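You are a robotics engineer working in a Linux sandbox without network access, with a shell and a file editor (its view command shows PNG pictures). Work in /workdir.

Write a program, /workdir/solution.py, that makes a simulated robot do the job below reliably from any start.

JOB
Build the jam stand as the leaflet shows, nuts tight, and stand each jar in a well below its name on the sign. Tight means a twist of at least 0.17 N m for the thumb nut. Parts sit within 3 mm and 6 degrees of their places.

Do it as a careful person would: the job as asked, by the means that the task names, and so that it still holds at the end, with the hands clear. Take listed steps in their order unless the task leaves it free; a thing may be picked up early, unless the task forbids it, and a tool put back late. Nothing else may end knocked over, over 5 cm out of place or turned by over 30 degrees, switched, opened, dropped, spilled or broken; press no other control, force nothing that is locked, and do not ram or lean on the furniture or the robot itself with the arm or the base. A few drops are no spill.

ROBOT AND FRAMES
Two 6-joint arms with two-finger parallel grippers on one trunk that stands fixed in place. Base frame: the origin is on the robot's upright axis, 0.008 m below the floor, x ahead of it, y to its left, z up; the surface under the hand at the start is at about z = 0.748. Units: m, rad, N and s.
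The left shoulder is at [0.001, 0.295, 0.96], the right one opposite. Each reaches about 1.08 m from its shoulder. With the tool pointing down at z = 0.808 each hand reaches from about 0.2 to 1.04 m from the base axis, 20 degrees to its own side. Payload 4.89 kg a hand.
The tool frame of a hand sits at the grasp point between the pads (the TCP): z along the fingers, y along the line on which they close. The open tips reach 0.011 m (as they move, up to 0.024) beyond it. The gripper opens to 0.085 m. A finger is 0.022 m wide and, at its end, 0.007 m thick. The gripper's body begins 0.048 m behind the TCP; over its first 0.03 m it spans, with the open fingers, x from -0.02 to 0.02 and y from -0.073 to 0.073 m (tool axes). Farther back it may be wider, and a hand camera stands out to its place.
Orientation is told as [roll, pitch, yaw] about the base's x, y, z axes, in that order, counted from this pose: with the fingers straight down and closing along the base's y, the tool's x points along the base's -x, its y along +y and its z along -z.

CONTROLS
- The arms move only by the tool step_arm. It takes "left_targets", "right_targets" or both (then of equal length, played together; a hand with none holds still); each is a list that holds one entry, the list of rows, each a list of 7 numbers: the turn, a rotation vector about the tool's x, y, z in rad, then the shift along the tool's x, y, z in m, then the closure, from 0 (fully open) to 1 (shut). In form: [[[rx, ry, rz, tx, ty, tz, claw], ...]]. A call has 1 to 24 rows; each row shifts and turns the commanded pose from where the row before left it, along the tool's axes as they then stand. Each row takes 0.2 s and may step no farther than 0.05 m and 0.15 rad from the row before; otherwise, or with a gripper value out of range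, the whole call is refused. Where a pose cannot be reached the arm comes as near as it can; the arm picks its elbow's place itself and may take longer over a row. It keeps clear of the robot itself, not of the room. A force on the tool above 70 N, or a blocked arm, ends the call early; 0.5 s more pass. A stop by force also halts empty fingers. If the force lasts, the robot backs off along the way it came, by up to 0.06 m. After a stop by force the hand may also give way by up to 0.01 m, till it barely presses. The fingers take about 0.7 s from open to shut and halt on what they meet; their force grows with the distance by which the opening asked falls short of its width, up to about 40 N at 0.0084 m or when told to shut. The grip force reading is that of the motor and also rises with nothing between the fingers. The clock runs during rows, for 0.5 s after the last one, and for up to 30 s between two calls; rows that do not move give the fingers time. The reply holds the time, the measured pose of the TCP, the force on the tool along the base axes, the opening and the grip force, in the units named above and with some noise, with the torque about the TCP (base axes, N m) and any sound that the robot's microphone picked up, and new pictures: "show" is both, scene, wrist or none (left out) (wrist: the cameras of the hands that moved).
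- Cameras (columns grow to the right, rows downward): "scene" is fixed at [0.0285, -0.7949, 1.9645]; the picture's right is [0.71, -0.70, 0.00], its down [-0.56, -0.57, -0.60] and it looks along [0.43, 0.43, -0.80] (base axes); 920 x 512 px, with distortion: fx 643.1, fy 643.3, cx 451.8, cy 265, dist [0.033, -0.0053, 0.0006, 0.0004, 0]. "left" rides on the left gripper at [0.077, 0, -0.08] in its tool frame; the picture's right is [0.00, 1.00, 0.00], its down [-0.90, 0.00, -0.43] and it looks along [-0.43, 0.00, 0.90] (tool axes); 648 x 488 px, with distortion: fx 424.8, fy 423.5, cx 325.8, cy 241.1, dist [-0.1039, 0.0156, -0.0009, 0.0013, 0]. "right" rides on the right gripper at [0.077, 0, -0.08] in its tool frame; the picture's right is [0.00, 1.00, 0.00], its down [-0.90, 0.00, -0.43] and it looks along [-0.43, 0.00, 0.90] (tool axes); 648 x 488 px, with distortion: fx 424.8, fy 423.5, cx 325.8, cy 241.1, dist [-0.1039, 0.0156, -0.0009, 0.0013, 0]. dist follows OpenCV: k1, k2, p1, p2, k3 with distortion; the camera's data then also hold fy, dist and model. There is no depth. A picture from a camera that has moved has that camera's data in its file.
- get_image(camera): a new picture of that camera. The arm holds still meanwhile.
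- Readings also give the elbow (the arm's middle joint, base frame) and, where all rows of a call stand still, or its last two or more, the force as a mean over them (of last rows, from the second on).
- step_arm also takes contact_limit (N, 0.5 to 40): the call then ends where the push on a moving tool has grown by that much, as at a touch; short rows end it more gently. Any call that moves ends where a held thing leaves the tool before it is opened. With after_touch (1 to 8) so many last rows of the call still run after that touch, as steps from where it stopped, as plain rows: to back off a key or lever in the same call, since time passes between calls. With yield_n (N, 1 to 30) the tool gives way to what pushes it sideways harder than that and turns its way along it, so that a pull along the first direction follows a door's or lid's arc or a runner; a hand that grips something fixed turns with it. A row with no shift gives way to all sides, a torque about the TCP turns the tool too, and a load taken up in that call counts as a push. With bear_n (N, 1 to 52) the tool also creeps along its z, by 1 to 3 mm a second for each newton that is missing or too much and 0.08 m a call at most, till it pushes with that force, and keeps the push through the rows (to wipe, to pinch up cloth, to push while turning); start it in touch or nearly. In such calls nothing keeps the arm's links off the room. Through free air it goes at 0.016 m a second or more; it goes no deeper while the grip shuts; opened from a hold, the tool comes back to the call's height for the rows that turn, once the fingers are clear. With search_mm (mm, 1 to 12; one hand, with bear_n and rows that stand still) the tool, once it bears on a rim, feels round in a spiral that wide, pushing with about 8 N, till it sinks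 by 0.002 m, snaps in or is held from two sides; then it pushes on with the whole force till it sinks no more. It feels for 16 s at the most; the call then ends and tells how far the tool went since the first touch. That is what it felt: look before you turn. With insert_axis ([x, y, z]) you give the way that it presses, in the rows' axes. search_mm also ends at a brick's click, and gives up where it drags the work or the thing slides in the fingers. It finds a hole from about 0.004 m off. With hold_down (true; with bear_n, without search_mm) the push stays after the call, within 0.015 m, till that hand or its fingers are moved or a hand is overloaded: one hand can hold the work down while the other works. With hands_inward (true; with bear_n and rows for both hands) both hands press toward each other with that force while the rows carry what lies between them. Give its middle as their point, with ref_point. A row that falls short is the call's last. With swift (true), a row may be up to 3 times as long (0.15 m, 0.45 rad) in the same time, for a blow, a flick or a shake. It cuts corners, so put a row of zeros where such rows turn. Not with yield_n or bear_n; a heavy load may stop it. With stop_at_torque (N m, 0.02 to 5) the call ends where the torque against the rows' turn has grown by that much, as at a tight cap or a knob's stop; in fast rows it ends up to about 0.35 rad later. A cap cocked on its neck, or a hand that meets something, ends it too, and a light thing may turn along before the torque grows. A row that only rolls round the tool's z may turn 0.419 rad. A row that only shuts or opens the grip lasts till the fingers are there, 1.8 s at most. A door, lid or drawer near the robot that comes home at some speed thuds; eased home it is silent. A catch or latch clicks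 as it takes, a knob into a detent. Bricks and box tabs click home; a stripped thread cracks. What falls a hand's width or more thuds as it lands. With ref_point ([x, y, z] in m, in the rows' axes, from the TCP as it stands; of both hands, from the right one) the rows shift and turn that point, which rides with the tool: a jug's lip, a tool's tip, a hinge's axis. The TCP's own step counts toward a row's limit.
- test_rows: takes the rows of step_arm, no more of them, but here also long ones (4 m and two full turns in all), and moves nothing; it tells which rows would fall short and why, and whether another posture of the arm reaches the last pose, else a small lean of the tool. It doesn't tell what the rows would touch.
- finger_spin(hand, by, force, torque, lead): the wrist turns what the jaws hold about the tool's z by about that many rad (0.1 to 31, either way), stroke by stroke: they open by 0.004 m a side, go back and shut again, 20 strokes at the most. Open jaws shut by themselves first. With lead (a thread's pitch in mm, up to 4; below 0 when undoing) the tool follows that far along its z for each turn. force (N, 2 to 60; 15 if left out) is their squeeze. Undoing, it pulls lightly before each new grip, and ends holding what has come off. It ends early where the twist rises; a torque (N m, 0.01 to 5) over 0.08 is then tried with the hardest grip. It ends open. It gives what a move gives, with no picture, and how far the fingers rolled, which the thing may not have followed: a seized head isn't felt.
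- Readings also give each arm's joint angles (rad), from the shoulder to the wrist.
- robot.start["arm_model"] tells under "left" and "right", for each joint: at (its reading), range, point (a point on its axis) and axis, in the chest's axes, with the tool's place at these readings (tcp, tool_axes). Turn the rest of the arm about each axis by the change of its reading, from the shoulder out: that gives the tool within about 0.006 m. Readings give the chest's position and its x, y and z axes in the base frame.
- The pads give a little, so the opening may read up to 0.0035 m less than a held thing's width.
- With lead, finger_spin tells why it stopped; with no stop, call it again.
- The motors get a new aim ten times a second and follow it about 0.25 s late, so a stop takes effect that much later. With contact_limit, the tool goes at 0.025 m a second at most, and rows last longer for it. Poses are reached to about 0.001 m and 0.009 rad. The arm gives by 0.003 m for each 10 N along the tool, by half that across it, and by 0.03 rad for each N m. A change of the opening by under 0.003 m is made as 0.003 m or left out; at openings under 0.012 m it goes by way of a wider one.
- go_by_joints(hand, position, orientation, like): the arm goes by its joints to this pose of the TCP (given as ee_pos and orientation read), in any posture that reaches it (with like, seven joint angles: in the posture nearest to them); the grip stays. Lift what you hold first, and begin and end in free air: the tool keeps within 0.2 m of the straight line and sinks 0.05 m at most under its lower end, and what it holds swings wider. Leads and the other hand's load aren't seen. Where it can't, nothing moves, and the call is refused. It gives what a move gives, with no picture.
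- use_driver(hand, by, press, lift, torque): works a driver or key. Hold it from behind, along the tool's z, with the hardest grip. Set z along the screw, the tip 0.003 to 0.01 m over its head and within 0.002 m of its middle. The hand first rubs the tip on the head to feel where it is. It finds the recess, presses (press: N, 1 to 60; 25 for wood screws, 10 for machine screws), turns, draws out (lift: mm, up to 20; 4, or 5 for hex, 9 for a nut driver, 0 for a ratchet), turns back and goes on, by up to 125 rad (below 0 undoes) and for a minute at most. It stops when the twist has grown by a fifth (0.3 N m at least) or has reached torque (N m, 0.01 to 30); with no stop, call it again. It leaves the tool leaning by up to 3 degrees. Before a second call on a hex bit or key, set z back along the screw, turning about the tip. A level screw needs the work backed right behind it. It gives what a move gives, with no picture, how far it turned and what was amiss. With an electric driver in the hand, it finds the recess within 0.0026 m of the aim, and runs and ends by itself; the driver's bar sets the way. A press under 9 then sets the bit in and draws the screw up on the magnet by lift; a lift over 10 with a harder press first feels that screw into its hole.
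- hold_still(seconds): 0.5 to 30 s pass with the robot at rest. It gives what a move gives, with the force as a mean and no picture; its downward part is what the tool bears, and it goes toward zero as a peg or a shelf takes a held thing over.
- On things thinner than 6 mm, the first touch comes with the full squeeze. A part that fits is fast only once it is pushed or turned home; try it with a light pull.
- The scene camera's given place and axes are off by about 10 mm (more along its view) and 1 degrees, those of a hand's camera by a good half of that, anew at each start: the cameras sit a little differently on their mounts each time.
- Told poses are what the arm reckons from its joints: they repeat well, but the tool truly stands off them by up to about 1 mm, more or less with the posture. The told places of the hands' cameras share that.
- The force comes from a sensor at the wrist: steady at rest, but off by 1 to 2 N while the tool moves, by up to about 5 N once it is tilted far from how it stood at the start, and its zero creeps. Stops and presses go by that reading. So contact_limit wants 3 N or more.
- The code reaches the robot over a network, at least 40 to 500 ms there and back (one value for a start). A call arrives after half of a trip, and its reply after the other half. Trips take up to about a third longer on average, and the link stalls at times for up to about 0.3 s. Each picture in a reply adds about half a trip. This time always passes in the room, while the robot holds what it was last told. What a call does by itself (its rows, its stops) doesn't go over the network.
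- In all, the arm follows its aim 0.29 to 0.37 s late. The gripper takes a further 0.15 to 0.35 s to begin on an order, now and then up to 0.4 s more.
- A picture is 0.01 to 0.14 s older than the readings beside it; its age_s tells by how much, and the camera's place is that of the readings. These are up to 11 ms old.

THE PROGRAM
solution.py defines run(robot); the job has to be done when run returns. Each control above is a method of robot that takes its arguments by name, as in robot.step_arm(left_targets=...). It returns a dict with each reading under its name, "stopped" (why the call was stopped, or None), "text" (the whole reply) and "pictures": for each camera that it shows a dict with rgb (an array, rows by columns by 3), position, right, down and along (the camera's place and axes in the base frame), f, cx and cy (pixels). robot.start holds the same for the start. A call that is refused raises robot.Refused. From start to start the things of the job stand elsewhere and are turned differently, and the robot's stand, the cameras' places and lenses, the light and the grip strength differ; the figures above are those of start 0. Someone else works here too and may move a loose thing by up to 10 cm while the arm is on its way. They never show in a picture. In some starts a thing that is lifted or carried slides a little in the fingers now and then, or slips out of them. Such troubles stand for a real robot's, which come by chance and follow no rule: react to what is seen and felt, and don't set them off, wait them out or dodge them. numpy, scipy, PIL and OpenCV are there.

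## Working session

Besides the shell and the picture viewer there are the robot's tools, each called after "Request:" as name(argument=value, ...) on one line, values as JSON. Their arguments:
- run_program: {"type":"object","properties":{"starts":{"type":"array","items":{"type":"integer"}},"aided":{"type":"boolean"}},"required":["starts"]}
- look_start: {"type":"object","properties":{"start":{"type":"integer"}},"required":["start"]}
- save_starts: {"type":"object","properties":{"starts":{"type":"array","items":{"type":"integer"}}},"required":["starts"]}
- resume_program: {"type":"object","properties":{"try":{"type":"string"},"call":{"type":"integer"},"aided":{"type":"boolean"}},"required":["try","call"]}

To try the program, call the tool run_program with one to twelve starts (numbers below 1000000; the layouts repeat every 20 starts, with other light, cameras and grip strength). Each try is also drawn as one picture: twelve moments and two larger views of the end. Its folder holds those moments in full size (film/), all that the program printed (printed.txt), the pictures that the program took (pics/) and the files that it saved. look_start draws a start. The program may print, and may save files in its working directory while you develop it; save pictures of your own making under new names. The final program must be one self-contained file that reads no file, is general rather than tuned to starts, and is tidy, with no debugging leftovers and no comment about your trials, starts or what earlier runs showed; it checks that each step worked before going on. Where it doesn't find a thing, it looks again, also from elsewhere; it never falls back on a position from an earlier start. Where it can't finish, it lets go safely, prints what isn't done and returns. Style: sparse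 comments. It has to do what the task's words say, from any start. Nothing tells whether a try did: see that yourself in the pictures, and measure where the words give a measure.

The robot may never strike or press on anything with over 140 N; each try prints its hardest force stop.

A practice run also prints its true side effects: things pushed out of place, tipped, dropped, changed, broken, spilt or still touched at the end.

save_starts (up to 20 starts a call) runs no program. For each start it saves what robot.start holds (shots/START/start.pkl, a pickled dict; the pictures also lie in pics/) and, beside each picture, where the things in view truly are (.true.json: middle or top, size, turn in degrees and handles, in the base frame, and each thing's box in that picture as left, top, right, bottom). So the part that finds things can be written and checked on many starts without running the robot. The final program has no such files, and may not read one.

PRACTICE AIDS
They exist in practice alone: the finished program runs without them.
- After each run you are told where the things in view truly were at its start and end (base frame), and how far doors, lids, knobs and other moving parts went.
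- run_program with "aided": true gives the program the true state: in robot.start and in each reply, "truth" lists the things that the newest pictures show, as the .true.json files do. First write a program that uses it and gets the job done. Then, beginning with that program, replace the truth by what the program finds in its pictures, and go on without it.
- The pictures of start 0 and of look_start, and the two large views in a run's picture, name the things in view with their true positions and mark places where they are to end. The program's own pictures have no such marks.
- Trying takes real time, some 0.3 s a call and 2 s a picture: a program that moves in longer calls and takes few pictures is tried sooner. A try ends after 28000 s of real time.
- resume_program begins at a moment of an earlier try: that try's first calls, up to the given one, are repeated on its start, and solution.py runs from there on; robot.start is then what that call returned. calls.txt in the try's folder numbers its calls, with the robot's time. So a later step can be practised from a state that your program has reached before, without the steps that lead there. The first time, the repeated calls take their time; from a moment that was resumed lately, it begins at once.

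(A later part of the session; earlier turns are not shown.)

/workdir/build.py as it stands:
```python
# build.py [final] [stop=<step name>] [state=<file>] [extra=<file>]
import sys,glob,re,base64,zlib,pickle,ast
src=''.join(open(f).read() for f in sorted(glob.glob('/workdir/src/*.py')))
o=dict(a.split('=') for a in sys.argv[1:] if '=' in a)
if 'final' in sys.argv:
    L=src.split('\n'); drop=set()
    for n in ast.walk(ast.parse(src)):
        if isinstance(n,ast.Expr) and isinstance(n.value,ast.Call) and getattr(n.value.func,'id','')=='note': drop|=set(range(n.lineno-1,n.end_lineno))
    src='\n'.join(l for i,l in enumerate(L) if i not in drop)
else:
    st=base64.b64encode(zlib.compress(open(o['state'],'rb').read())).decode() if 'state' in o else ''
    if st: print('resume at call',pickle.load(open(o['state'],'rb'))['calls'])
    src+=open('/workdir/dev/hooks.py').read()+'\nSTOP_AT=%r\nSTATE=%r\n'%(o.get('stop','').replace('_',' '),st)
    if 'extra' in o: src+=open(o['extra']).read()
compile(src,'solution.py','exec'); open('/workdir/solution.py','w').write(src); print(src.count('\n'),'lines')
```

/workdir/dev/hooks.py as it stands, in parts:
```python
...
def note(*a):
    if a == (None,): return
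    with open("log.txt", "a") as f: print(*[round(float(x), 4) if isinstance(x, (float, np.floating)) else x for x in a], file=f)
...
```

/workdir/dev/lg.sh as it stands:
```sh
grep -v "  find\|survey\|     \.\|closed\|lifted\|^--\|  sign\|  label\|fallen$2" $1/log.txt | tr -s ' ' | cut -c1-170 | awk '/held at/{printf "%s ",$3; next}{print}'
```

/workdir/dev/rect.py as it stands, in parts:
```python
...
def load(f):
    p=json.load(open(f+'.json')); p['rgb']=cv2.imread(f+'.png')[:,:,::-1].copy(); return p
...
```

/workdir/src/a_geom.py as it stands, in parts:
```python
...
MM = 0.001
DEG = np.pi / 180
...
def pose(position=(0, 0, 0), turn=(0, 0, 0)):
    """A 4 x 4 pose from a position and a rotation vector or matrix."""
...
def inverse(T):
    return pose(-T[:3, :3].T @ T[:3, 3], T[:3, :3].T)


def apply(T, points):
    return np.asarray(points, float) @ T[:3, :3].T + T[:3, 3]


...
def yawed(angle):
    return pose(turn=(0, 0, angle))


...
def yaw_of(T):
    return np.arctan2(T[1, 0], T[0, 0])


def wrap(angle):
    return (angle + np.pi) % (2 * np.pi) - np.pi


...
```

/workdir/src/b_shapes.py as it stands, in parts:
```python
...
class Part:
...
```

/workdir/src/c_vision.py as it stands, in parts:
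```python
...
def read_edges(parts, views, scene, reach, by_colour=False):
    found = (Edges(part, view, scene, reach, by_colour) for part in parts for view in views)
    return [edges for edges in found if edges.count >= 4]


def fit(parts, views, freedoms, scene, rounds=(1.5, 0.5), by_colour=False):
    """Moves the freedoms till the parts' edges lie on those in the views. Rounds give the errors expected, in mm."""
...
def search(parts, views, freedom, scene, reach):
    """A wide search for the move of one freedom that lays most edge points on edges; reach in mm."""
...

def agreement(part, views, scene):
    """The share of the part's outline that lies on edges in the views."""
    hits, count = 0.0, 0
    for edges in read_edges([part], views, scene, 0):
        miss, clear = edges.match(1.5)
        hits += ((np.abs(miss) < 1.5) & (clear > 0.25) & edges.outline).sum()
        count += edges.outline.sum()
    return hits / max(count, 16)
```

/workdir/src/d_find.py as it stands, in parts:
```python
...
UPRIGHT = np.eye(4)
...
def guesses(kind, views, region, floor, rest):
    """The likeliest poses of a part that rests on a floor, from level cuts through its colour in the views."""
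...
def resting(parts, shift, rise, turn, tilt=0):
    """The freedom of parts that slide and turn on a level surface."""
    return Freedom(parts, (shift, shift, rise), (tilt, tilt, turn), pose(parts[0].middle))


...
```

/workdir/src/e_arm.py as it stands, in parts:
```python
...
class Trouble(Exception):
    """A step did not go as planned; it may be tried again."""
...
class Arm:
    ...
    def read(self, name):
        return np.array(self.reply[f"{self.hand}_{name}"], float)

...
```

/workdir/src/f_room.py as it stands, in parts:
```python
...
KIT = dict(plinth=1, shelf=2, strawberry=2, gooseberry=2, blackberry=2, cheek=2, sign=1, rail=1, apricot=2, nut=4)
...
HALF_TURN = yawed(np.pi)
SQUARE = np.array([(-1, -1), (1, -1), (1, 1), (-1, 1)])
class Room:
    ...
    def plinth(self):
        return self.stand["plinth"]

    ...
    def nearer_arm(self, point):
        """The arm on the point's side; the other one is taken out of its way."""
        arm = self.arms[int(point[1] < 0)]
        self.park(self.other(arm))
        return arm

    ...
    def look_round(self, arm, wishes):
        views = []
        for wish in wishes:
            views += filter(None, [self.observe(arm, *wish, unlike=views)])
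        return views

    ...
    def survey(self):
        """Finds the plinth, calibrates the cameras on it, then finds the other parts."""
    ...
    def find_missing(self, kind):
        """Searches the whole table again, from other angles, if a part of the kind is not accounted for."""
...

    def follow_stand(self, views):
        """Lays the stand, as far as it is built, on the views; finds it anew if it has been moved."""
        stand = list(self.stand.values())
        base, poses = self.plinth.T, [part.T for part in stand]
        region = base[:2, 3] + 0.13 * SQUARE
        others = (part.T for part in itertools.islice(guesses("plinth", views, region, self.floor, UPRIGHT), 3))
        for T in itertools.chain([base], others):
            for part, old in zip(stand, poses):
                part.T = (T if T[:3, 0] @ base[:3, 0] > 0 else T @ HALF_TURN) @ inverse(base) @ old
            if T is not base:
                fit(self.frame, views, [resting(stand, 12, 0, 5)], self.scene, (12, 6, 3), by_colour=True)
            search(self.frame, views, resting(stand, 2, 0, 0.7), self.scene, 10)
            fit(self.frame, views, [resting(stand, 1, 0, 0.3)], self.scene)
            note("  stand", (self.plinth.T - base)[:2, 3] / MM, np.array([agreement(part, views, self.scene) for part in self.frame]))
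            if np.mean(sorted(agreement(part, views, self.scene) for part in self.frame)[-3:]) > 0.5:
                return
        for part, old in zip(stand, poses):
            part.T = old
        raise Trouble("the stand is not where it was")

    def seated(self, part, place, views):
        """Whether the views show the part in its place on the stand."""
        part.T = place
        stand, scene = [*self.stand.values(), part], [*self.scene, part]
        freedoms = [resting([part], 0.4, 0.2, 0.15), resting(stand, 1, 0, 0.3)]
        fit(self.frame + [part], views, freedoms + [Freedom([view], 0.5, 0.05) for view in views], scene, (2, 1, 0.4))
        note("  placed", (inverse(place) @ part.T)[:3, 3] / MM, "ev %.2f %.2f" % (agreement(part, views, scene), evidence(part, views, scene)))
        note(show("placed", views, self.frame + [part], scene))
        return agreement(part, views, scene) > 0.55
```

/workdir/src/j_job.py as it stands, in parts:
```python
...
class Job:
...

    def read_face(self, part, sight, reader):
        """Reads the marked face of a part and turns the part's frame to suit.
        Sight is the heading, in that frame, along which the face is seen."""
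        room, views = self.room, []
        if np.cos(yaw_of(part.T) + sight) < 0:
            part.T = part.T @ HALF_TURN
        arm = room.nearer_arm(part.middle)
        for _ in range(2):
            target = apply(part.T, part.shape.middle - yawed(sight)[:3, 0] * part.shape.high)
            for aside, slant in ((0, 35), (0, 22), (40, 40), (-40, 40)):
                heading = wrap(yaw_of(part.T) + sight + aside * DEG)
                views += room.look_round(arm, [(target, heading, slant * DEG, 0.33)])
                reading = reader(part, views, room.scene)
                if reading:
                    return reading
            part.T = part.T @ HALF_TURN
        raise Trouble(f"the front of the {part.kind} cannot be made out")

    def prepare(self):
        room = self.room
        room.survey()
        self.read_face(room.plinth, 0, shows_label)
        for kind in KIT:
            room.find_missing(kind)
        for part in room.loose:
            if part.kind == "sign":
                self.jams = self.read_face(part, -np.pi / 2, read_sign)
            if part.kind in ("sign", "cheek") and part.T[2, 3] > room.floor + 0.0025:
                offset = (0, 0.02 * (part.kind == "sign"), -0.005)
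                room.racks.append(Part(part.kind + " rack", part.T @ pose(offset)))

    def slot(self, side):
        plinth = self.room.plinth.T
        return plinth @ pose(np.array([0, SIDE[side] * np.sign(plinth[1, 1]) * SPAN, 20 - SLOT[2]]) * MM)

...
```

Request:
run_program(starts=[4,6,12,1,5,14,3,7])

```text
start 4: the program ran to its end; ended at 181 s after 64 calls; force stops 0; side effects: none; picture: runs/018_start4/film.png
truly, at the start (base frame, m): stand plinth middle [0.837, 0.158, 0.752], turned 80.0 degrees; stepped cheek middle [0.81, -0.155, 0.815], turned -75.0 degrees; stepped cheek middle [0.797, -0.103, 0.815], turned -75.0 degrees; cross rail middle [0.625, 0.138, 0.76], turned -84.0 degrees; jam sign middle [0.665, 0.143, 0.79], turned -84.0 degrees; jar shelf middle [0.783, 0.387, 0.749], turned 7.0 degrees; jar shelf middle [0.812, 0.629, 0.749], turned -109.0 degrees; gooseberry jar middle [0.678, -0.053, 0.766], turned -88.0 degrees; apricot jar middle [0.783, -0.364, 0.766], turned 38.0 degrees; strawberry jar middle [0.655, -0.27, 0.766], turned 122.0 degrees; blackberry jar middle [0.598, 0.025, 0.766], turned -88.0 degrees; blackberry jar middle [0.607, -0.134, 0.766], turned 42.0 degrees; strawberry jar middle [1.037, -0.051, 0.766], turned 107.0 degrees; apricot jar middle [0.799, -0.273, 0.766], turned -137.0 degrees; gooseberry jar middle [0.951, -0.256, 0.766], turned 169.0 degrees; thumb nut middle [0.657, 0.582, 0.75], turned -65.0 degrees
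truly, at the end (base frame, m): stand plinth middle [0.837, 0.158, 0.752], turned 80.0 degrees; stepped cheek middle [0.81, -0.155, 0.815], turned -75.0 degrees; stepped cheek middle [0.797, -0.103, 0.815], turned -75.0 degrees; jam sign middle [0.665, 0.143, 0.79], turned -84.0 degrees; jar shelf middle [0.783, 0.387, 0.749], turned 7.0 degrees; jar shelf middle [0.812, 0.629, 0.749], turned -109.0 degrees; strawberry jar middle [0.655, -0.27, 0.766], turned 122.0 degrees; blackberry jar middle [0.607, -0.134, 0.766], turned 42.0 degrees; strawberry jar middle [1.037, -0.051, 0.766], turned 107.0 degrees; apricot jar middle [0.799, -0.273, 0.766], turned -137.0 degrees; gooseberry jar middle [0.951, -0.256, 0.766], turned 169.0 degrees; thumb nut middle [0.657, 0.582, 0.75], turned -65.0 degrees; thumb nut middle [0.578, 0.508, 0.75], turned -141.0 degrees; thumb nut middle [0.579, 0.656, 0.75], turned 37.0 degrees; thumb nut middle [0.696, 0.478, 0.75], turned -26.0 degrees
Stopped: the front of the plinth cannot be made out
Not done: left cheek, right cheek, rail, lower shelf, lower left nut, lower right nut, upper shelf, upper left nut, upper right nut, sign, upper strawberry jar, upper apricot jar, upper gooseberry jar, upper blackberry jar, lower strawberry jar, lower apricot jar, lower gooseberry jar, lower blackberry jar

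start 6: the program ran to its end; ended at 398 s after 159 calls; force stops 0; side effects: none; picture: runs/018_start6/film.png
truly, at the start (base frame, m): stand plinth middle [0.783, 0.061, 0.756], turned -86.0 degrees; stepped cheek middle [0.907, -0.211, 0.819], turned -59.0 degrees; stepped cheek middle [0.879, -0.165, 0.819], turned -59.0 degrees; cross rail middle [0.504, 0.096, 0.759], turned -84.0 degrees; jam sign middle [0.598, 0.079, 0.794], turned -89.0 degrees; jar shelf middle [0.654, 0.529, 0.753], turned -15.0 degrees; jar shelf middle [0.717, 0.387, 0.753], turned 10.0 degrees; gooseberry jar middle [0.646, -0.31, 0.77], turned 164.0 degrees; apricot jar middle [0.555, -0.22, 0.77], turned -41.0 degrees; strawberry jar middle [0.627, -0.236, 0.77], turned -173.0 degrees; blackberry jar middle [0.685, -0.151, 0.77], turned 8.0 degrees; blackberry jar middle [0.889, -0.39, 0.77], turned -80.0 degrees; strawberry jar middle [0.566, -0.362, 0.77], turned -162.0 degrees; apricot jar middle [0.674, -0.43, 0.77], turned 6.0 degrees; gooseberry jar middle [0.784, -0.343, 0.77], turned -179.0 degrees; thumb nut middle [0.856, 0.277, 0.754], turned -32.0 degrees
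truly, at the end (base frame, m): stand plinth middle [0.783, 0.061, 0.756], turned -86.0 degrees; stepped cheek middle [0.629, -0.1, 0.814], turned -15.0 degrees; stepped cheek middle [0.773, 0.192, 0.822], turned -86.0 degrees; cross rail middle [0.504, 0.096, 0.759], turned -84.0 degrees; jam sign middle [0.598, 0.079, 0.794], turned -89.0 degrees; jar shelf middle [0.654, 0.529, 0.753], turned -15.0 degrees; jar shelf middle [0.717, 0.387, 0.753], turned 10.0 degrees; gooseberry jar middle [0.646, -0.31, 0.77], turned 164.0 degrees; apricot jar middle [0.555, -0.22, 0.77], turned -41.0 degrees; strawberry jar middle [0.627, -0.236, 0.77], turned -173.0 degrees; blackberry jar middle [0.685, -0.151, 0.77], turned 8.0 degrees; blackberry jar middle [0.889, -0.39, 0.77], turned -80.0 degrees; strawberry jar middle [0.566, -0.362, 0.77], turned -162.0 degrees; apricot jar middle [0.674, -0.43, 0.77], turned 6.0 degrees; gooseberry jar middle [0.784, -0.343, 0.77], turned -179.0 degrees; thumb nut middle [0.856, 0.277, 0.754], turned -32.0 degrees
right cheek: the stand is not where it was
right cheek: the stand is not where it was
right cheek: the stand is not where it was
right cheek: the stand is not where it was
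right cheek: the stand is not where it was
right cheek: the stand is not where it was
right cheek: the stand is not where it was
Stopped: the right cheek could not be fitted
Not done: right cheek, rail, lower shelf, lower left nut, lower right nut, upper shelf, upper left nut, upper right nut, sign, upper strawberry jar, upper apricot jar, upper gooseberry jar, upper blackberry jar, lower strawberry jar, lower apricot jar, lower gooseberry jar, lower blackberry jar

start 12: the program ran to its end; ended at 407 s after 172 calls; force stops 0; side effects: none; picture: runs/018_start12/film.png
truly, at the start (base frame, m): stand plinth middle [0.836, 0.087, 0.755], turned -85.0 degrees; stepped cheek middle [0.816, -0.222, 0.817], turned -74.0 degrees; stepped cheek middle [0.801, -0.17, 0.817], turned -74.0 degrees; cross rail middle [0.617, 0.106, 0.763], turned -95.0 degrees; jam sign middle [0.657, 0.103, 0.792], turned -95.0 degrees; jar shelf middle [0.786, 0.316, 0.752], turned -5.0 degrees; jar shelf middle [0.752, 0.425, 0.752], turned 1.0 degrees; gooseberry jar middle [0.663, -0.129, 0.769], turned 26.0 degrees; apricot jar middle [0.642, -0.371, 0.769], turned 51.0 degrees; strawberry jar middle [0.726, -0.34, 0.769], turned -71.0 degrees; blackberry jar middle [0.653, -0.246, 0.769], turned 178.0 degrees; blackberry jar middle [0.828, -0.308, 0.769], turned 15.0 degrees; strawberry jar middle [0.583, -0.272, 0.769], turned -85.0 degrees; apricot jar middle [0.902, -0.379, 0.769], turned -149.0 degrees; gooseberry jar middle [0.99, -0.129, 0.769], turned -28.0 degrees; thumb nut middle [0.773, 0.584, 0.753], turned -61.0 degrees
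truly, at the end (base frame, m): stand plinth middle [0.836, 0.087, 0.755], turned -85.0 degrees; stepped cheek middle [0.71, -0.14, 0.812], turned 0.0 degrees; stepped cheek middle [0.823, 0.216, 0.82], turned -85.0 degrees; cross rail middle [0.617, 0.106, 0.763], turned -95.0 degrees; jam sign middle [0.657, 0.103, 0.792], turned -95.0 degrees; jar shelf middle [0.786, 0.316, 0.752], turned -5.0 degrees; jar shelf middle [0.752, 0.425, 0.752], turned 1.0 degrees; gooseberry jar middle [0.663, -0.129, 0.769], turned 26.0 degrees; apricot jar middle [0.642, -0.371, 0.769], turned 51.0 degrees; strawberry jar middle [0.726, -0.34, 0.769], turned -71.0 degrees; blackberry jar middle [0.653, -0.246, 0.769], turned 178.0 degrees; blackberry jar middle [0.828, -0.308, 0.769], turned 15.0 degrees; strawberry jar middle [0.583, -0.272, 0.769], turned -85.0 degrees; apricot jar middle [0.902, -0.379, 0.769], turned -149.0 degrees; gooseberry jar middle [0.99, -0.129, 0.769], turned -28.0 degrees; thumb nut middle [0.773, 0.584, 0.753], turned -61.0 degrees
right cheek: the stand is not where it was
right cheek: the stand is not where it was
right cheek: the stand is not where it was
right cheek: the stand is not where it was
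right cheek: the stand is not where it was
right cheek: the stand is not where it was
right cheek: the stand is not where it was
Stopped: the right cheek could not be fitted
Not done: right cheek, rail, lower shelf, lower left nut, lower right nut, upper shelf, upper left nut, upper right nut, sign, upper strawberry jar, upper apricot jar, upper gooseberry jar, upper blackberry jar, lower strawberry jar, lower apricot jar, lower gooseberry jar, lower blackberry jar

start 1: the program ran to its end; ended at 403 s after 160 calls; force stops 0; side effects: none; picture: runs/018_start1/film.png
truly, at the start (base frame, m): stand plinth middle [0.822, -0.193, 0.76], turned -105.0 degrees; stepped cheek middle [0.792, -0.49, 0.822], turned -84.0 degrees; stepped cheek middle [0.786, -0.437, 0.822], turned -84.0 degrees; cross rail middle [0.597, -0.135, 0.768], turned -108.0 degrees; jam sign middle [0.635, -0.147, 0.797], turned -108.0 degrees; jar shelf middle [0.794, 0.058, 0.757], turned -8.0 degrees; jar shelf middle [0.806, 0.143, 0.757], turned -6.0 degrees; gooseberry jar middle [0.564, -0.405, 0.774], turned -100.0 degrees; apricot jar middle [0.575, -0.615, 0.774], turned 117.0 degrees; strawberry jar middle [0.554, -0.533, 0.774], turned 30.0 degrees; blackberry jar middle [0.638, -0.339, 0.774], turned -10.0 degrees; blackberry jar middle [0.644, -0.452, 0.774], turned -79.0 degrees; strawberry jar middle [0.734, -0.695, 0.774], turned 51.0 degrees; apricot jar middle [0.732, -0.608, 0.774], turned -6.0 degrees; gooseberry jar middle [0.967, -0.585, 0.774], turned 41.0 degrees; thumb nut middle [0.607, 0.082, 0.758], turned -130.0 degrees
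truly, at the end (base frame, m): stand plinth middle [0.822, -0.193, 0.76], turned -105.0 degrees; stepped cheek middle [0.69, -0.139, 0.817], turned -15.0 degrees; stepped cheek middle [0.856, -0.067, 0.825], turned -105.0 degrees; cross rail middle [0.597, -0.135, 0.768], turned -108.0 degrees; jam sign middle [0.635, -0.147, 0.797], turned -108.0 degrees; jar shelf middle [0.794, 0.058, 0.757], turned -8.0 degrees; jar shelf middle [0.806, 0.143, 0.757], turned -6.0 degrees; gooseberry jar middle [0.564, -0.405, 0.774], turned -100.0 degrees; apricot jar middle [0.575, -0.615, 0.774], turned 117.0 degrees; strawberry jar middle [0.554, -0.533, 0.774], turned 30.0 degrees; blackberry jar middle [0.638, -0.339, 0.774], turned -10.0 degrees; blackberry jar middle [0.644, -0.452, 0.774], turned -79.0 degrees; strawberry jar middle [0.734, -0.695, 0.774], turned 51.0 degrees; apricot jar middle [0.732, -0.608, 0.774], turned -6.0 degrees; gooseberry jar middle [0.967, -0.585, 0.774], turned 41.0 degrees; thumb nut middle [0.607, 0.082, 0.758], turned -130.0 degrees
right cheek: the stand is not where it was
right cheek: the stand is not where it was
right cheek: the stand is not where it was
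right cheek: the stand is not where it was
right cheek: the stand is not where it was
right cheek: the stand is not where it was
right cheek: the stand is not where it was
Stopped: the right cheek could not be fitted
Not done: right cheek, rail, lower shelf, lower left nut, lower right nut, upper shelf, upper left nut, upper right nut, sign, upper strawberry jar, upper apricot jar, upper gooseberry jar, upper blackberry jar, lower strawberry jar, lower apricot jar, lower gooseberry jar, lower blackberry jar

start 5: the program ran to its end; ended at 451 s after 170 calls; force stops 0; side effects: none; picture: runs/018_start5/film.png
truly, at the start (base frame, m): stand plinth middle [0.829, -0.188, 0.749], turned -99.0 degrees; stepped cheek middle [0.856, -0.497, 0.812], turned -88.0 degrees; stepped cheek middle [0.854, -0.443, 0.812], turned -88.0 degrees; cross rail middle [0.632, -0.185, 0.757], turned -89.0 degrees; jam sign middle [0.672, -0.184, 0.787], turned -89.0 degrees; jar shelf middle [0.778, 0.059, 0.746], turned -6.0 degrees; jar shelf middle [0.744, 0.155, 0.746], turned -4.0 degrees; gooseberry jar middle [0.53, -0.303, 0.763], turned -42.0 degrees; apricot jar middle [0.562, -0.387, 0.763], turned -174.0 degrees; strawberry jar middle [0.681, -0.659, 0.763], turned 132.0 degrees; blackberry jar middle [0.642, -0.428, 0.763], turned 11.0 degrees; blackberry jar middle [0.561, -0.521, 0.763], turned 47.0 degrees; strawberry jar middle [0.609, -0.642, 0.763], turned 168.0 degrees; apricot jar middle [0.693, -0.571, 0.763], turned -48.0 degrees; gooseberry jar middle [0.892, -0.593, 0.763], turned 61.0 degrees; thumb nut middle [0.699, 0.234, 0.747], turned 65.0 degrees
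truly, at the end (base frame, m): stand plinth middle [0.829, -0.188, 0.749], turned -99.0 degrees; stepped cheek middle [0.569, -0.16, 0.807], turned 0.0 degrees; stepped cheek middle [0.848, -0.06, 0.815], turned -99.0 degrees; cross rail middle [0.632, -0.185, 0.757], turned -89.0 degrees; jam sign middle [0.672, -0.184, 0.787], turned -89.0 degrees; jar shelf middle [0.778, 0.059, 0.746], turned -6.0 degrees; jar shelf middle [0.744, 0.155, 0.746], turned -4.0 degrees; gooseberry jar middle [0.53, -0.303, 0.763], turned -42.0 degrees; apricot jar middle [0.562, -0.387, 0.763], turned -174.0 degrees; strawberry jar middle [0.681, -0.659, 0.763], turned 132.0 degrees; blackberry jar middle [0.642, -0.428, 0.763], turned 11.0 degrees; blackberry jar middle [0.561, -0.521, 0.763], turned 47.0 degrees; strawberry jar middle [0.609, -0.642, 0.763], turned 168.0 degrees; apricot jar middle [0.693, -0.571, 0.763], turned -48.0 degrees; gooseberry jar middle [0.892, -0.593, 0.763], turned 61.0 degrees; thumb nut middle [0.699, 0.234, 0.747], turned 65.0 degrees
right cheek: the stand is not where it was
right cheek: the stand is not where it was
right cheek: the stand is not where it was
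right cheek: the stand is not where it was
right cheek: the stand is not where it was
right cheek: the stand is not where it was
right cheek: the stand is not where it was
Stopped: the right cheek could not be fitted
Not done: right cheek, rail, lower shelf, lower left nut, lower right nut, upper shelf, upper left nut, upper right nut, sign, upper strawberry jar, upper apricot jar, upper gooseberry jar, upper blackberry jar, lower strawberry jar, lower apricot jar, lower gooseberry jar, lower blackberry jar

start 14: the program ran to its end; ended at 395 s after 150 calls; force stops 0; side effects: none; picture: runs/018_start14/film.png
truly, at the start (base frame, m): stand plinth middle [0.854, -0.034, 0.75], turned -95.0 degrees; stepped cheek middle [0.918, -0.343, 0.812], turned -83.0 degrees; stepped cheek middle [0.912, -0.289, 0.812], turned -83.0 degrees; cross rail middle [0.656, -0.041, 0.758], turned -93.0 degrees; jam sign middle [0.696, -0.043, 0.787], turned -93.0 degrees; jar shelf middle [0.809, 0.231, 0.747], turned 17.0 degrees; jar shelf middle [0.875, 0.48, 0.747], turned 3.0 degrees; gooseberry jar middle [0.702, -0.365, 0.764], turned -178.0 degrees; apricot jar middle [0.853, -0.507, 0.764], turned -77.0 degrees; strawberry jar middle [0.611, -0.422, 0.764], turned 139.0 degrees; blackberry jar middle [0.673, -0.537, 0.764], turned 128.0 degrees; blackberry jar middle [0.731, -0.281, 0.764], turned 44.0 degrees; strawberry jar middle [0.764, -0.531, 0.764], turned -20.0 degrees; apricot jar middle [0.773, -0.407, 0.764], turned 48.0 degrees; gooseberry jar middle [0.946, -0.479, 0.764], turned 118.0 degrees; thumb nut middle [0.601, 0.301, 0.748], turned 117.0 degrees
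truly, at the end (base frame, m): stand plinth middle [0.854, -0.034, 0.75], turned -95.0 degrees; stepped cheek middle [0.611, -0.22, 0.807], turned 0.0 degrees; stepped cheek middle [0.866, 0.095, 0.815], turned -95.0 degrees; cross rail middle [0.656, -0.041, 0.758], turned -93.0 degrees; jam sign middle [0.696, -0.043, 0.787], turned -93.0 degrees; jar shelf middle [0.809, 0.231, 0.747], turned 17.0 degrees; jar shelf middle [0.875, 0.48, 0.747], turned 3.0 degrees; gooseberry jar middle [0.702, -0.365, 0.764], turned -178.0 degrees; apricot jar middle [0.853, -0.507, 0.764], turned -77.0 degrees; strawberry jar middle [0.611, -0.422, 0.764], turned 139.0 degrees; blackberry jar middle [0.673, -0.537, 0.764], turned 128.0 degrees; blackberry jar middle [0.731, -0.281, 0.764], turned 44.0 degrees; strawberry jar middle [0.764, -0.531, 0.764], turned -20.0 degrees; apricot jar middle [0.773, -0.407, 0.764], turned 48.0 degrees; gooseberry jar middle [0.946, -0.479, 0.764], turned 118.0 degrees; thumb nut middle [0.601, 0.301, 0.748], turned 117.0 degrees
right cheek: the stand is not where it was
right cheek: the stand is not where it was
right cheek: the stand is not where it was
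right cheek: the stand is not where it was
right cheek: the stand is not where it was
right cheek: the stand is not where it was
right cheek: the stand is not where it was
Stopped: the right cheek could not be fitted
Not done: right cheek, rail, lower shelf, lower left nut, lower right nut, upper shelf, upper left nut, upper right nut, sign, upper strawberry jar, upper apricot jar, upper gooseberry jar, upper blackberry jar, lower strawberry jar, lower apricot jar, lower gooseberry jar, lower blackberry jar

start 3: the program ran to its end; ended at 423 s after 151 calls; force stops 0; side effects: none; picture: runs/018_start3/film.png
truly, at the start (base frame, m): stand plinth middle [0.743, -0.017, 0.747], turned -90.0 degrees; stepped cheek middle [0.767, -0.276, 0.809], turned -90.0 degrees; stepped cheek middle [0.767, -0.222, 0.809], turned -90.0 degrees; cross rail middle [0.541, 0.0, 0.755], turned -85.0 degrees; jam sign middle [0.58, 0.004, 0.784], turned -85.0 degrees; jar shelf middle [0.689, 0.208, 0.744], turned -4.0 degrees; jar shelf middle [0.666, 0.328, 0.744], turned -1.0 degrees; gooseberry jar middle [0.53, -0.201, 0.761], turned 42.0 degrees; apricot jar middle [0.586, -0.284, 0.761], turned -16.0 degrees; strawberry jar middle [0.581, -0.456, 0.761], turned 142.0 degrees; blackberry jar middle [0.711, -0.346, 0.761], turned -81.0 degrees; blackberry jar middle [0.481, -0.421, 0.761], turned 93.0 degrees; strawberry jar middle [0.616, -0.373, 0.761], turned 73.0 degrees; apricot jar middle [0.86, -0.397, 0.761], turned 29.0 degrees; gooseberry jar middle [0.685, -0.442, 0.761], turned -34.0 degrees; thumb nut middle [0.625, 0.486, 0.745], turned 104.0 degrees
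truly, at the end (base frame, m): stand plinth middle [0.743, -0.017, 0.747], turned -90.0 degrees; stepped cheek middle [0.743, 0.113, 0.813], turned -90.0 degrees; stepped cheek middle [0.509, -0.318, 0.804], turned 15.0 degrees; cross rail middle [0.541, 0.0, 0.755], turned -85.0 degrees; jam sign middle [0.58, 0.004, 0.784], turned -85.0 degrees; jar shelf middle [0.689, 0.208, 0.744], turned -4.0 degrees; jar shelf middle [0.666, 0.328, 0.744], turned -1.0 degrees; gooseberry jar middle [0.53, -0.201, 0.761], turned 42.0 degrees; apricot jar middle [0.586, -0.284, 0.761], turned -16.0 degrees; strawberry jar middle [0.581, -0.456, 0.761], turned 142.0 degrees; blackberry jar middle [0.711, -0.346, 0.761], turned -81.0 degrees; blackberry jar middle [0.481, -0.421, 0.761], turned 93.0 degrees; strawberry jar middle [0.616, -0.373, 0.761], turned 73.0 degrees; apricot jar middle [0.86, -0.397, 0.761], turned 29.0 degrees; gooseberry jar middle [0.685, -0.442, 0.761], turned -34.0 degrees; thumb nut middle [0.625, 0.486, 0.745], turned 104.0 degrees
right cheek: the stand is not where it was
right cheek: the stand is not where it was
right cheek: the stand is not where it was
right cheek: the stand is not where it was
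right cheek: the stand is not where it was
right cheek: the stand is not where it was
right cheek: the stand is not where it was
Stopped: the right cheek could not be fitted
Not done: right cheek, rail, lower shelf, lower left nut, lower right nut, upper shelf, upper left nut, upper right nut, sign, upper strawberry jar, upper apricot jar, upper gooseberry jar, upper blackberry jar, lower strawberry jar, lower apricot jar, lower gooseberry jar, lower blackberry jar

start 7: the program ran to its end; ended at 426 s after 172 calls; force stops 0; side effects: none; picture: runs/018_start7/film.png
truly, at the start (base frame, m): stand plinth middle [0.745, -0.078, 0.751], turned -99.0 degrees; stepped cheek middle [0.804, -0.354, 0.813], turned -96.0 degrees; stepped cheek middle [0.81, -0.301, 0.813], turned -96.0 degrees; cross rail middle [0.52, -0.066, 0.758], turned -91.0 degrees; jam sign middle [0.56, -0.067, 0.788], turned -91.0 degrees; jar shelf middle [0.729, 0.151, 0.747], turned -4.0 degrees; jar shelf middle [0.643, 0.241, 0.747], turned -2.0 degrees; gooseberry jar middle [0.535, -0.297, 0.764], turned -29.0 degrees; apricot jar middle [0.448, -0.313, 0.764], turned -170.0 degrees; strawberry jar middle [0.504, -0.422, 0.764], turned -137.0 degrees; blackberry jar middle [0.854, -0.482, 0.764], turned -128.0 degrees; blackberry jar middle [0.455, -0.17, 0.764], turned 143.0 degrees; strawberry jar middle [0.667, -0.571, 0.764], turned -129.0 degrees; apricot jar middle [0.664, -0.31, 0.764], turned -121.0 degrees; gooseberry jar middle [0.612, -0.399, 0.764], turned 139.0 degrees; thumb nut middle [0.57, 0.354, 0.748], turned 0.0 degrees
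truly, at the end (base frame, m): stand plinth middle [0.745, -0.078, 0.751], turned -99.0 degrees; stepped cheek middle [0.764, 0.051, 0.816], turned -99.0 degrees; stepped cheek middle [0.609, -0.001, 0.808], turned 0.0 degrees; cross rail middle [0.52, -0.066, 0.758], turned -91.0 degrees; jam sign middle [0.56, -0.067, 0.788], turned -91.0 degrees; jar shelf middle [0.729, 0.151, 0.747], turned -4.0 degrees; jar shelf middle [0.643, 0.241, 0.747], turned -2.0 degrees; gooseberry jar middle [0.535, -0.297, 0.764], turned -29.0 degrees; apricot jar middle [0.448, -0.313, 0.764], turned -170.0 degrees; strawberry jar middle [0.504, -0.422, 0.764], turned -137.0 degrees; blackberry jar middle [0.854, -0.482, 0.764], turned -128.0 degrees; blackberry jar middle [0.455, -0.17, 0.764], turned 143.0 degrees; strawberry jar middle [0.667, -0.571, 0.764], turned -129.0 degrees; apricot jar middle [0.664, -0.31, 0.764], turned -121.0 degrees; gooseberry jar middle [0.612, -0.399, 0.764], turned 139.0 degrees; thumb nut middle [0.57, 0.354, 0.748], turned 0.0 degrees
right cheek: the stand is not where it was
right cheek: the stand is not where it was
right cheek: the stand is not where it was
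right cheek: the stand is not where it was
right cheek: the stand is not where it was
right cheek: the stand is not where it was
right cheek: the stand is not where it was
Stopped: the right cheek could not be fitted
Not done: right cheek, rail, lower shelf, lower left nut, lower right nut, upper shelf, upper left nut, upper right nut, sign, upper strawberry jar, upper apricot jar, upper gooseberry jar, upper blackberry jar, lower strawberry jar, lower apricot jar, lower gooseberry jar, lower blackberry jar
```

```bash
cd /workdir && sh dev/lg.sh runs/018_start7 | head -30; grep "label" runs/018_start4/log.txt; ls runs/018_start7
```

```text
== cheek right cost 0.9 tilt -16 [14.31 0. 90.48] t 193.3
pick cheek right evidence 1.00 [0.45 0.89 0.02]
 stand [-0.36 -0.11] [0.88]
 gauge 3 slid [-0.59 -0.81 0.47] [-0.27 0.07 -0.1 ] ev [0.96] 0.91
 placed [-0.52 0.66 0.04] ev 0.97 0.97
== cheek right cost 0.0 tilt 0 [18. 0. 88.39] t 262.7
pick cheek right evidence 1.00 [ 0.09 1.02 -0.05]
 stand [ 0.08 -0.46] [0.84 0. ]
 stand [ -3.36 -22.81] [0.42 0.06]
 stand [ 0.08 -0.47] [0.84 0. ]
 stand [ 5.53 35.74] [0.6 0. ]
!! right cheek the stand is not where it was
 stand [ 0.15 -0.36] [0.89 0. ]
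 stand [ -3.36 -22.83] [0.44 0. ]
 stand [ 0.13 -0.36] [0.88 0. ]
 stand [ 5.64 35.8 ] [0.59 0. ]
!! right cheek the stand is not where it was
 stand [-0.05 -0.2 ] [0.87 0. ]
 stand [ -3.62 -22.65] [0.42 0. ]
 stand [-0.06 -0.2 ] [0.87 0. ]
 stand [ 5.49 35.94] [0.58 0. ]
!! right cheek the stand is not where it was
 stand [ 0.08 -0.17] [0.95 0. ]
 stand [ -3.27 -22.82] [0.51 0. ]
 stand [ 0.24 -0.19] [0.98 0. ]
 stand [ 5.57 35.87] [0.63 0. ]
!! right cheek the stand is not where it was
 stand [ 0.07 -0.47] [0.88 0. ]
 stand [ -3.09 -22.84] [0.54 0.06]
 stand [ 0.23 -0.54] [0.9 0. ]
  label 0.7898
  label 0.8605
  label 0.8313
  label 0.8719
calls.txt
film
film.png
log.txt
pics
printed.txt
solution.py
state_left_cheek.pkl
state_right_cheek.pkl
trace.txt
v0093_cheek.jpg
v0115_placed.jpg
```

```bash
cd /workdir && python - <<'E'
import re
p='src/c_vision.py'; s=open(p).read()
s=s.replace('''def agreement(part, views, scene):
    """The share of the part's outline that lies on edges in the views."""
    hits, count = 0.0, 0
    for edges in read_edges([part], views, scene, 0):''','''def agreement(parts, views, scene):
    """The share of the parts' outline that lies on edges in the views."""
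    hits, count = 0.0, 0
    for edges in read_edges(parts, views, scene, 0):''')
open(p,'w').write(s)
for p in ('src/d_find.py','src/f_room.py','src/h_handle.py','src/j_job.py'):
    s=open(p).read()
    s=re.sub(r'agreement\((part|load|nut|room\.plinth),',r'agreement([\1],',s)
    open(p,'w').write(s)
p='src/f_room.py'; s=open(p).read()
a=s.index('    def follow_stand'); b=s.index('    def seated')
s=s[:a]+'''    def move_stand(self, T):
        change = T @ inverse(self.plinth.T)
        for part in self.stand.values():
            part.T = change @ part.T

    def follow_stand(self, views):
        """Lays the stand, as far as it is built, on the views; finds it anew if it has been moved."""
        stand, base, results = list(self.stand.values()), self.plinth.T, []
        elsewhere = itertools.islice(guesses("plinth", views, base[:2, 3] + 0.13 * SQUARE, self.floor, UPRIGHT), 3)
        for guess in itertools.chain([self.plinth], elsewhere):
            if results:
                self.move_stand(guess.T if guess.T[:3, 0] @ base[:3, 0] > 0 else guess.T @ HALF_TURN)
                fit(self.frame, views, [resting(stand, 12, 0, 5)], self.scene, (12, 6, 3), by_colour=True)
            search(self.frame, views, resting(stand, 2, 0, 0.7), self.scene, 10)
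            fit(self.frame, views, [resting(stand, 1, 0, 0.3)], self.scene)
            results.append((agreement(self.frame, views, self.scene) - 0.1 * bool(results), self.plinth.T))
            note("  stand", (self.plinth.T - base)[:2, 3] / MM, results[-1][0])
            if results[-1][0] > 0.72:
                break
        score, T = max(results, key=lambda result: result[0])
        self.move_stand(T if score > 0.55 else base)
        if score <= 0.55:
            raise Trouble("the stand is not where it was")

'''+s[b:]
open(p,'w').write(s)
p='src/j_job.py'; s=open(p).read()
a=s.index('    def read_face'); b=s.index('    def slot')
s=s[:a]+'''    def read_face(self, part, sight, reader):
        """Turns a part's frame so that its marked face is toward the robot, and reads that face.
        Sight is the heading, in that frame, along which the face is seen."""
        room, views, reading = self.room, [], None
        if np.cos(yaw_of(part.T) + sight) < 0:
            part.T = part.T @ HALF_TURN
        arm = room.nearer_arm(part.middle)
        target = apply(part.T, part.shape.middle - yawed(sight)[:3, 0] * part.shape.high)
        for aside, slant in ((0, 35), (0, 22), (40, 40), (-40, 40)):
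            if not reading:
                views += room.look_round(arm, [(target, wrap(yaw_of(part.T) + sight + aside * DEG), slant * DEG, 0.33)])
                reading = reader(part, views, room.scene)
        if reading is None:
            raise Trouble(f"the front of the {part.kind} cannot be made out")
        return reading

    def prepare(self):
        room = self.room
        room.survey()
        if not self.read_face(room.plinth, 0, shows_label):
            room.move_stand(room.plinth.T @ HALF_TURN)
        for kind in KIT:
            room.find_missing(kind)
        for part in room.loose:
            if part.kind == "sign":
                self.jams = self.read_face(part, -np.pi / 2, read_sign)
            if part.kind in ("sign", "cheek") and part.T[2, 3] > room.floor + 0.0025:
                offset = (0, 0.02 * (part.kind == "sign"), -0.005)
                room.racks.append(Part(part.kind + " rack", part.T @ pose(offset)))

'''+s[b:]
open(p,'w').write(s)
E
python - <<'E'
import json,glob
for i in range(20):
    seen={}
    for f in glob.glob(f'/workdir/shots/{i}/**/*.true.json',recursive=True):
        d=json.load(open(f))
        d=d if isinstance(d,list) else d.get('things',d)
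        for t in d:
            if t['name'] in ('jam sign','stand plinth'): seen[t['name']]=round(t.get('yaw',t.get('turn',0)))
    print(i,seen,end='; ')
E
python build.py
```

```text
0 {'stand plinth': -80, 'jam sign': -91}; 1 {'stand plinth': -105, 'jam sign': -108}; 2 {'stand plinth': -91, 'jam sign': -81}; 3 {'stand plinth': -90, 'jam sign': -85}; 4 {'stand plinth': 80, 'jam sign': -84}; 5 {'stand plinth': -99, 'jam sign': -89}; 6 {'stand plinth': -86, 'jam sign': -89}; 7 {'stand plinth': -99, 'jam sign': -91}; 8 {'stand plinth': -80, 'jam sign': -82}; 9 {'stand plinth': -89, 'jam sign': -87}; 10 {'stand plinth': -90, 'jam sign': -79}; 11 {'stand plinth': -92, 'jam sign': -88}; 12 {'stand plinth': -85, 'jam sign': -95}; 13 {'stand plinth': -91, 'jam sign': -86}; 14 {'stand plinth': -95, 'jam sign': -93}; 15 {'stand plinth': -89, 'jam sign': -82}; 16 {'stand plinth': -93, 'jam sign': -88}; 17 {'stand plinth': -91, 'jam sign': -88}; 18 {'stand plinth': -95, 'jam sign': -90}; 19 {'stand plinth': -106, 'jam sign': -103}; 1765 lines
```

```bash
cd /workdir && python - <<'E'
p='src/j_job.py'; s=open(p).read()
a=s.index('    def read_face'); b=s.index('        for kind in KIT:')
s=s[:a]+'''    def inspect(self, part, sight, reader):
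        """What the reader makes of a part's face. Sight is the heading, in the part's frame, along which it is seen."""
        room, views, reading = self.room, [], None
        arm = room.nearer_arm(part.middle)
        target = apply(part.T, part.shape.middle - yawed(sight)[:3, 0] * part.shape.high)
        for aside, slant in ((0, 35), (0, 22), (40, 40), (-40, 40)):
            if not reading:
                heading = wrap(yaw_of(part.T) + sight + aside * DEG)
                views += room.look_round(arm, [(target, heading, slant * DEG, 0.33)])
                reading = reader(part, views, room.scene)
        return reading

    def read_face(self, part, sight, reader):
        """Finds the marked face of a part, on the robot's side first, and turns the part's frame to suit."""
        if np.cos(yaw_of(part.T) + sight) < 0:
            part.T = part.T @ HALF_TURN
        reading = self.inspect(part, sight, reader)
        if not reading:
            part.T = part.T @ HALF_TURN
        if reading is None:
            reading = self.inspect(part, sight, reader)
        if reading is None:
            raise Trouble(f"the front of the {part.kind} cannot be made out")
        return reading

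    def prepare(self):
        room = self.room
        room.survey()
        self.read_face(room.plinth, 0, shows_label)
'''+s[b:]
open(p,'w').write(s)
E
python build.py; python -m pyflakes solution.py 2>/dev/null | head
```

```text
1773 lines
```

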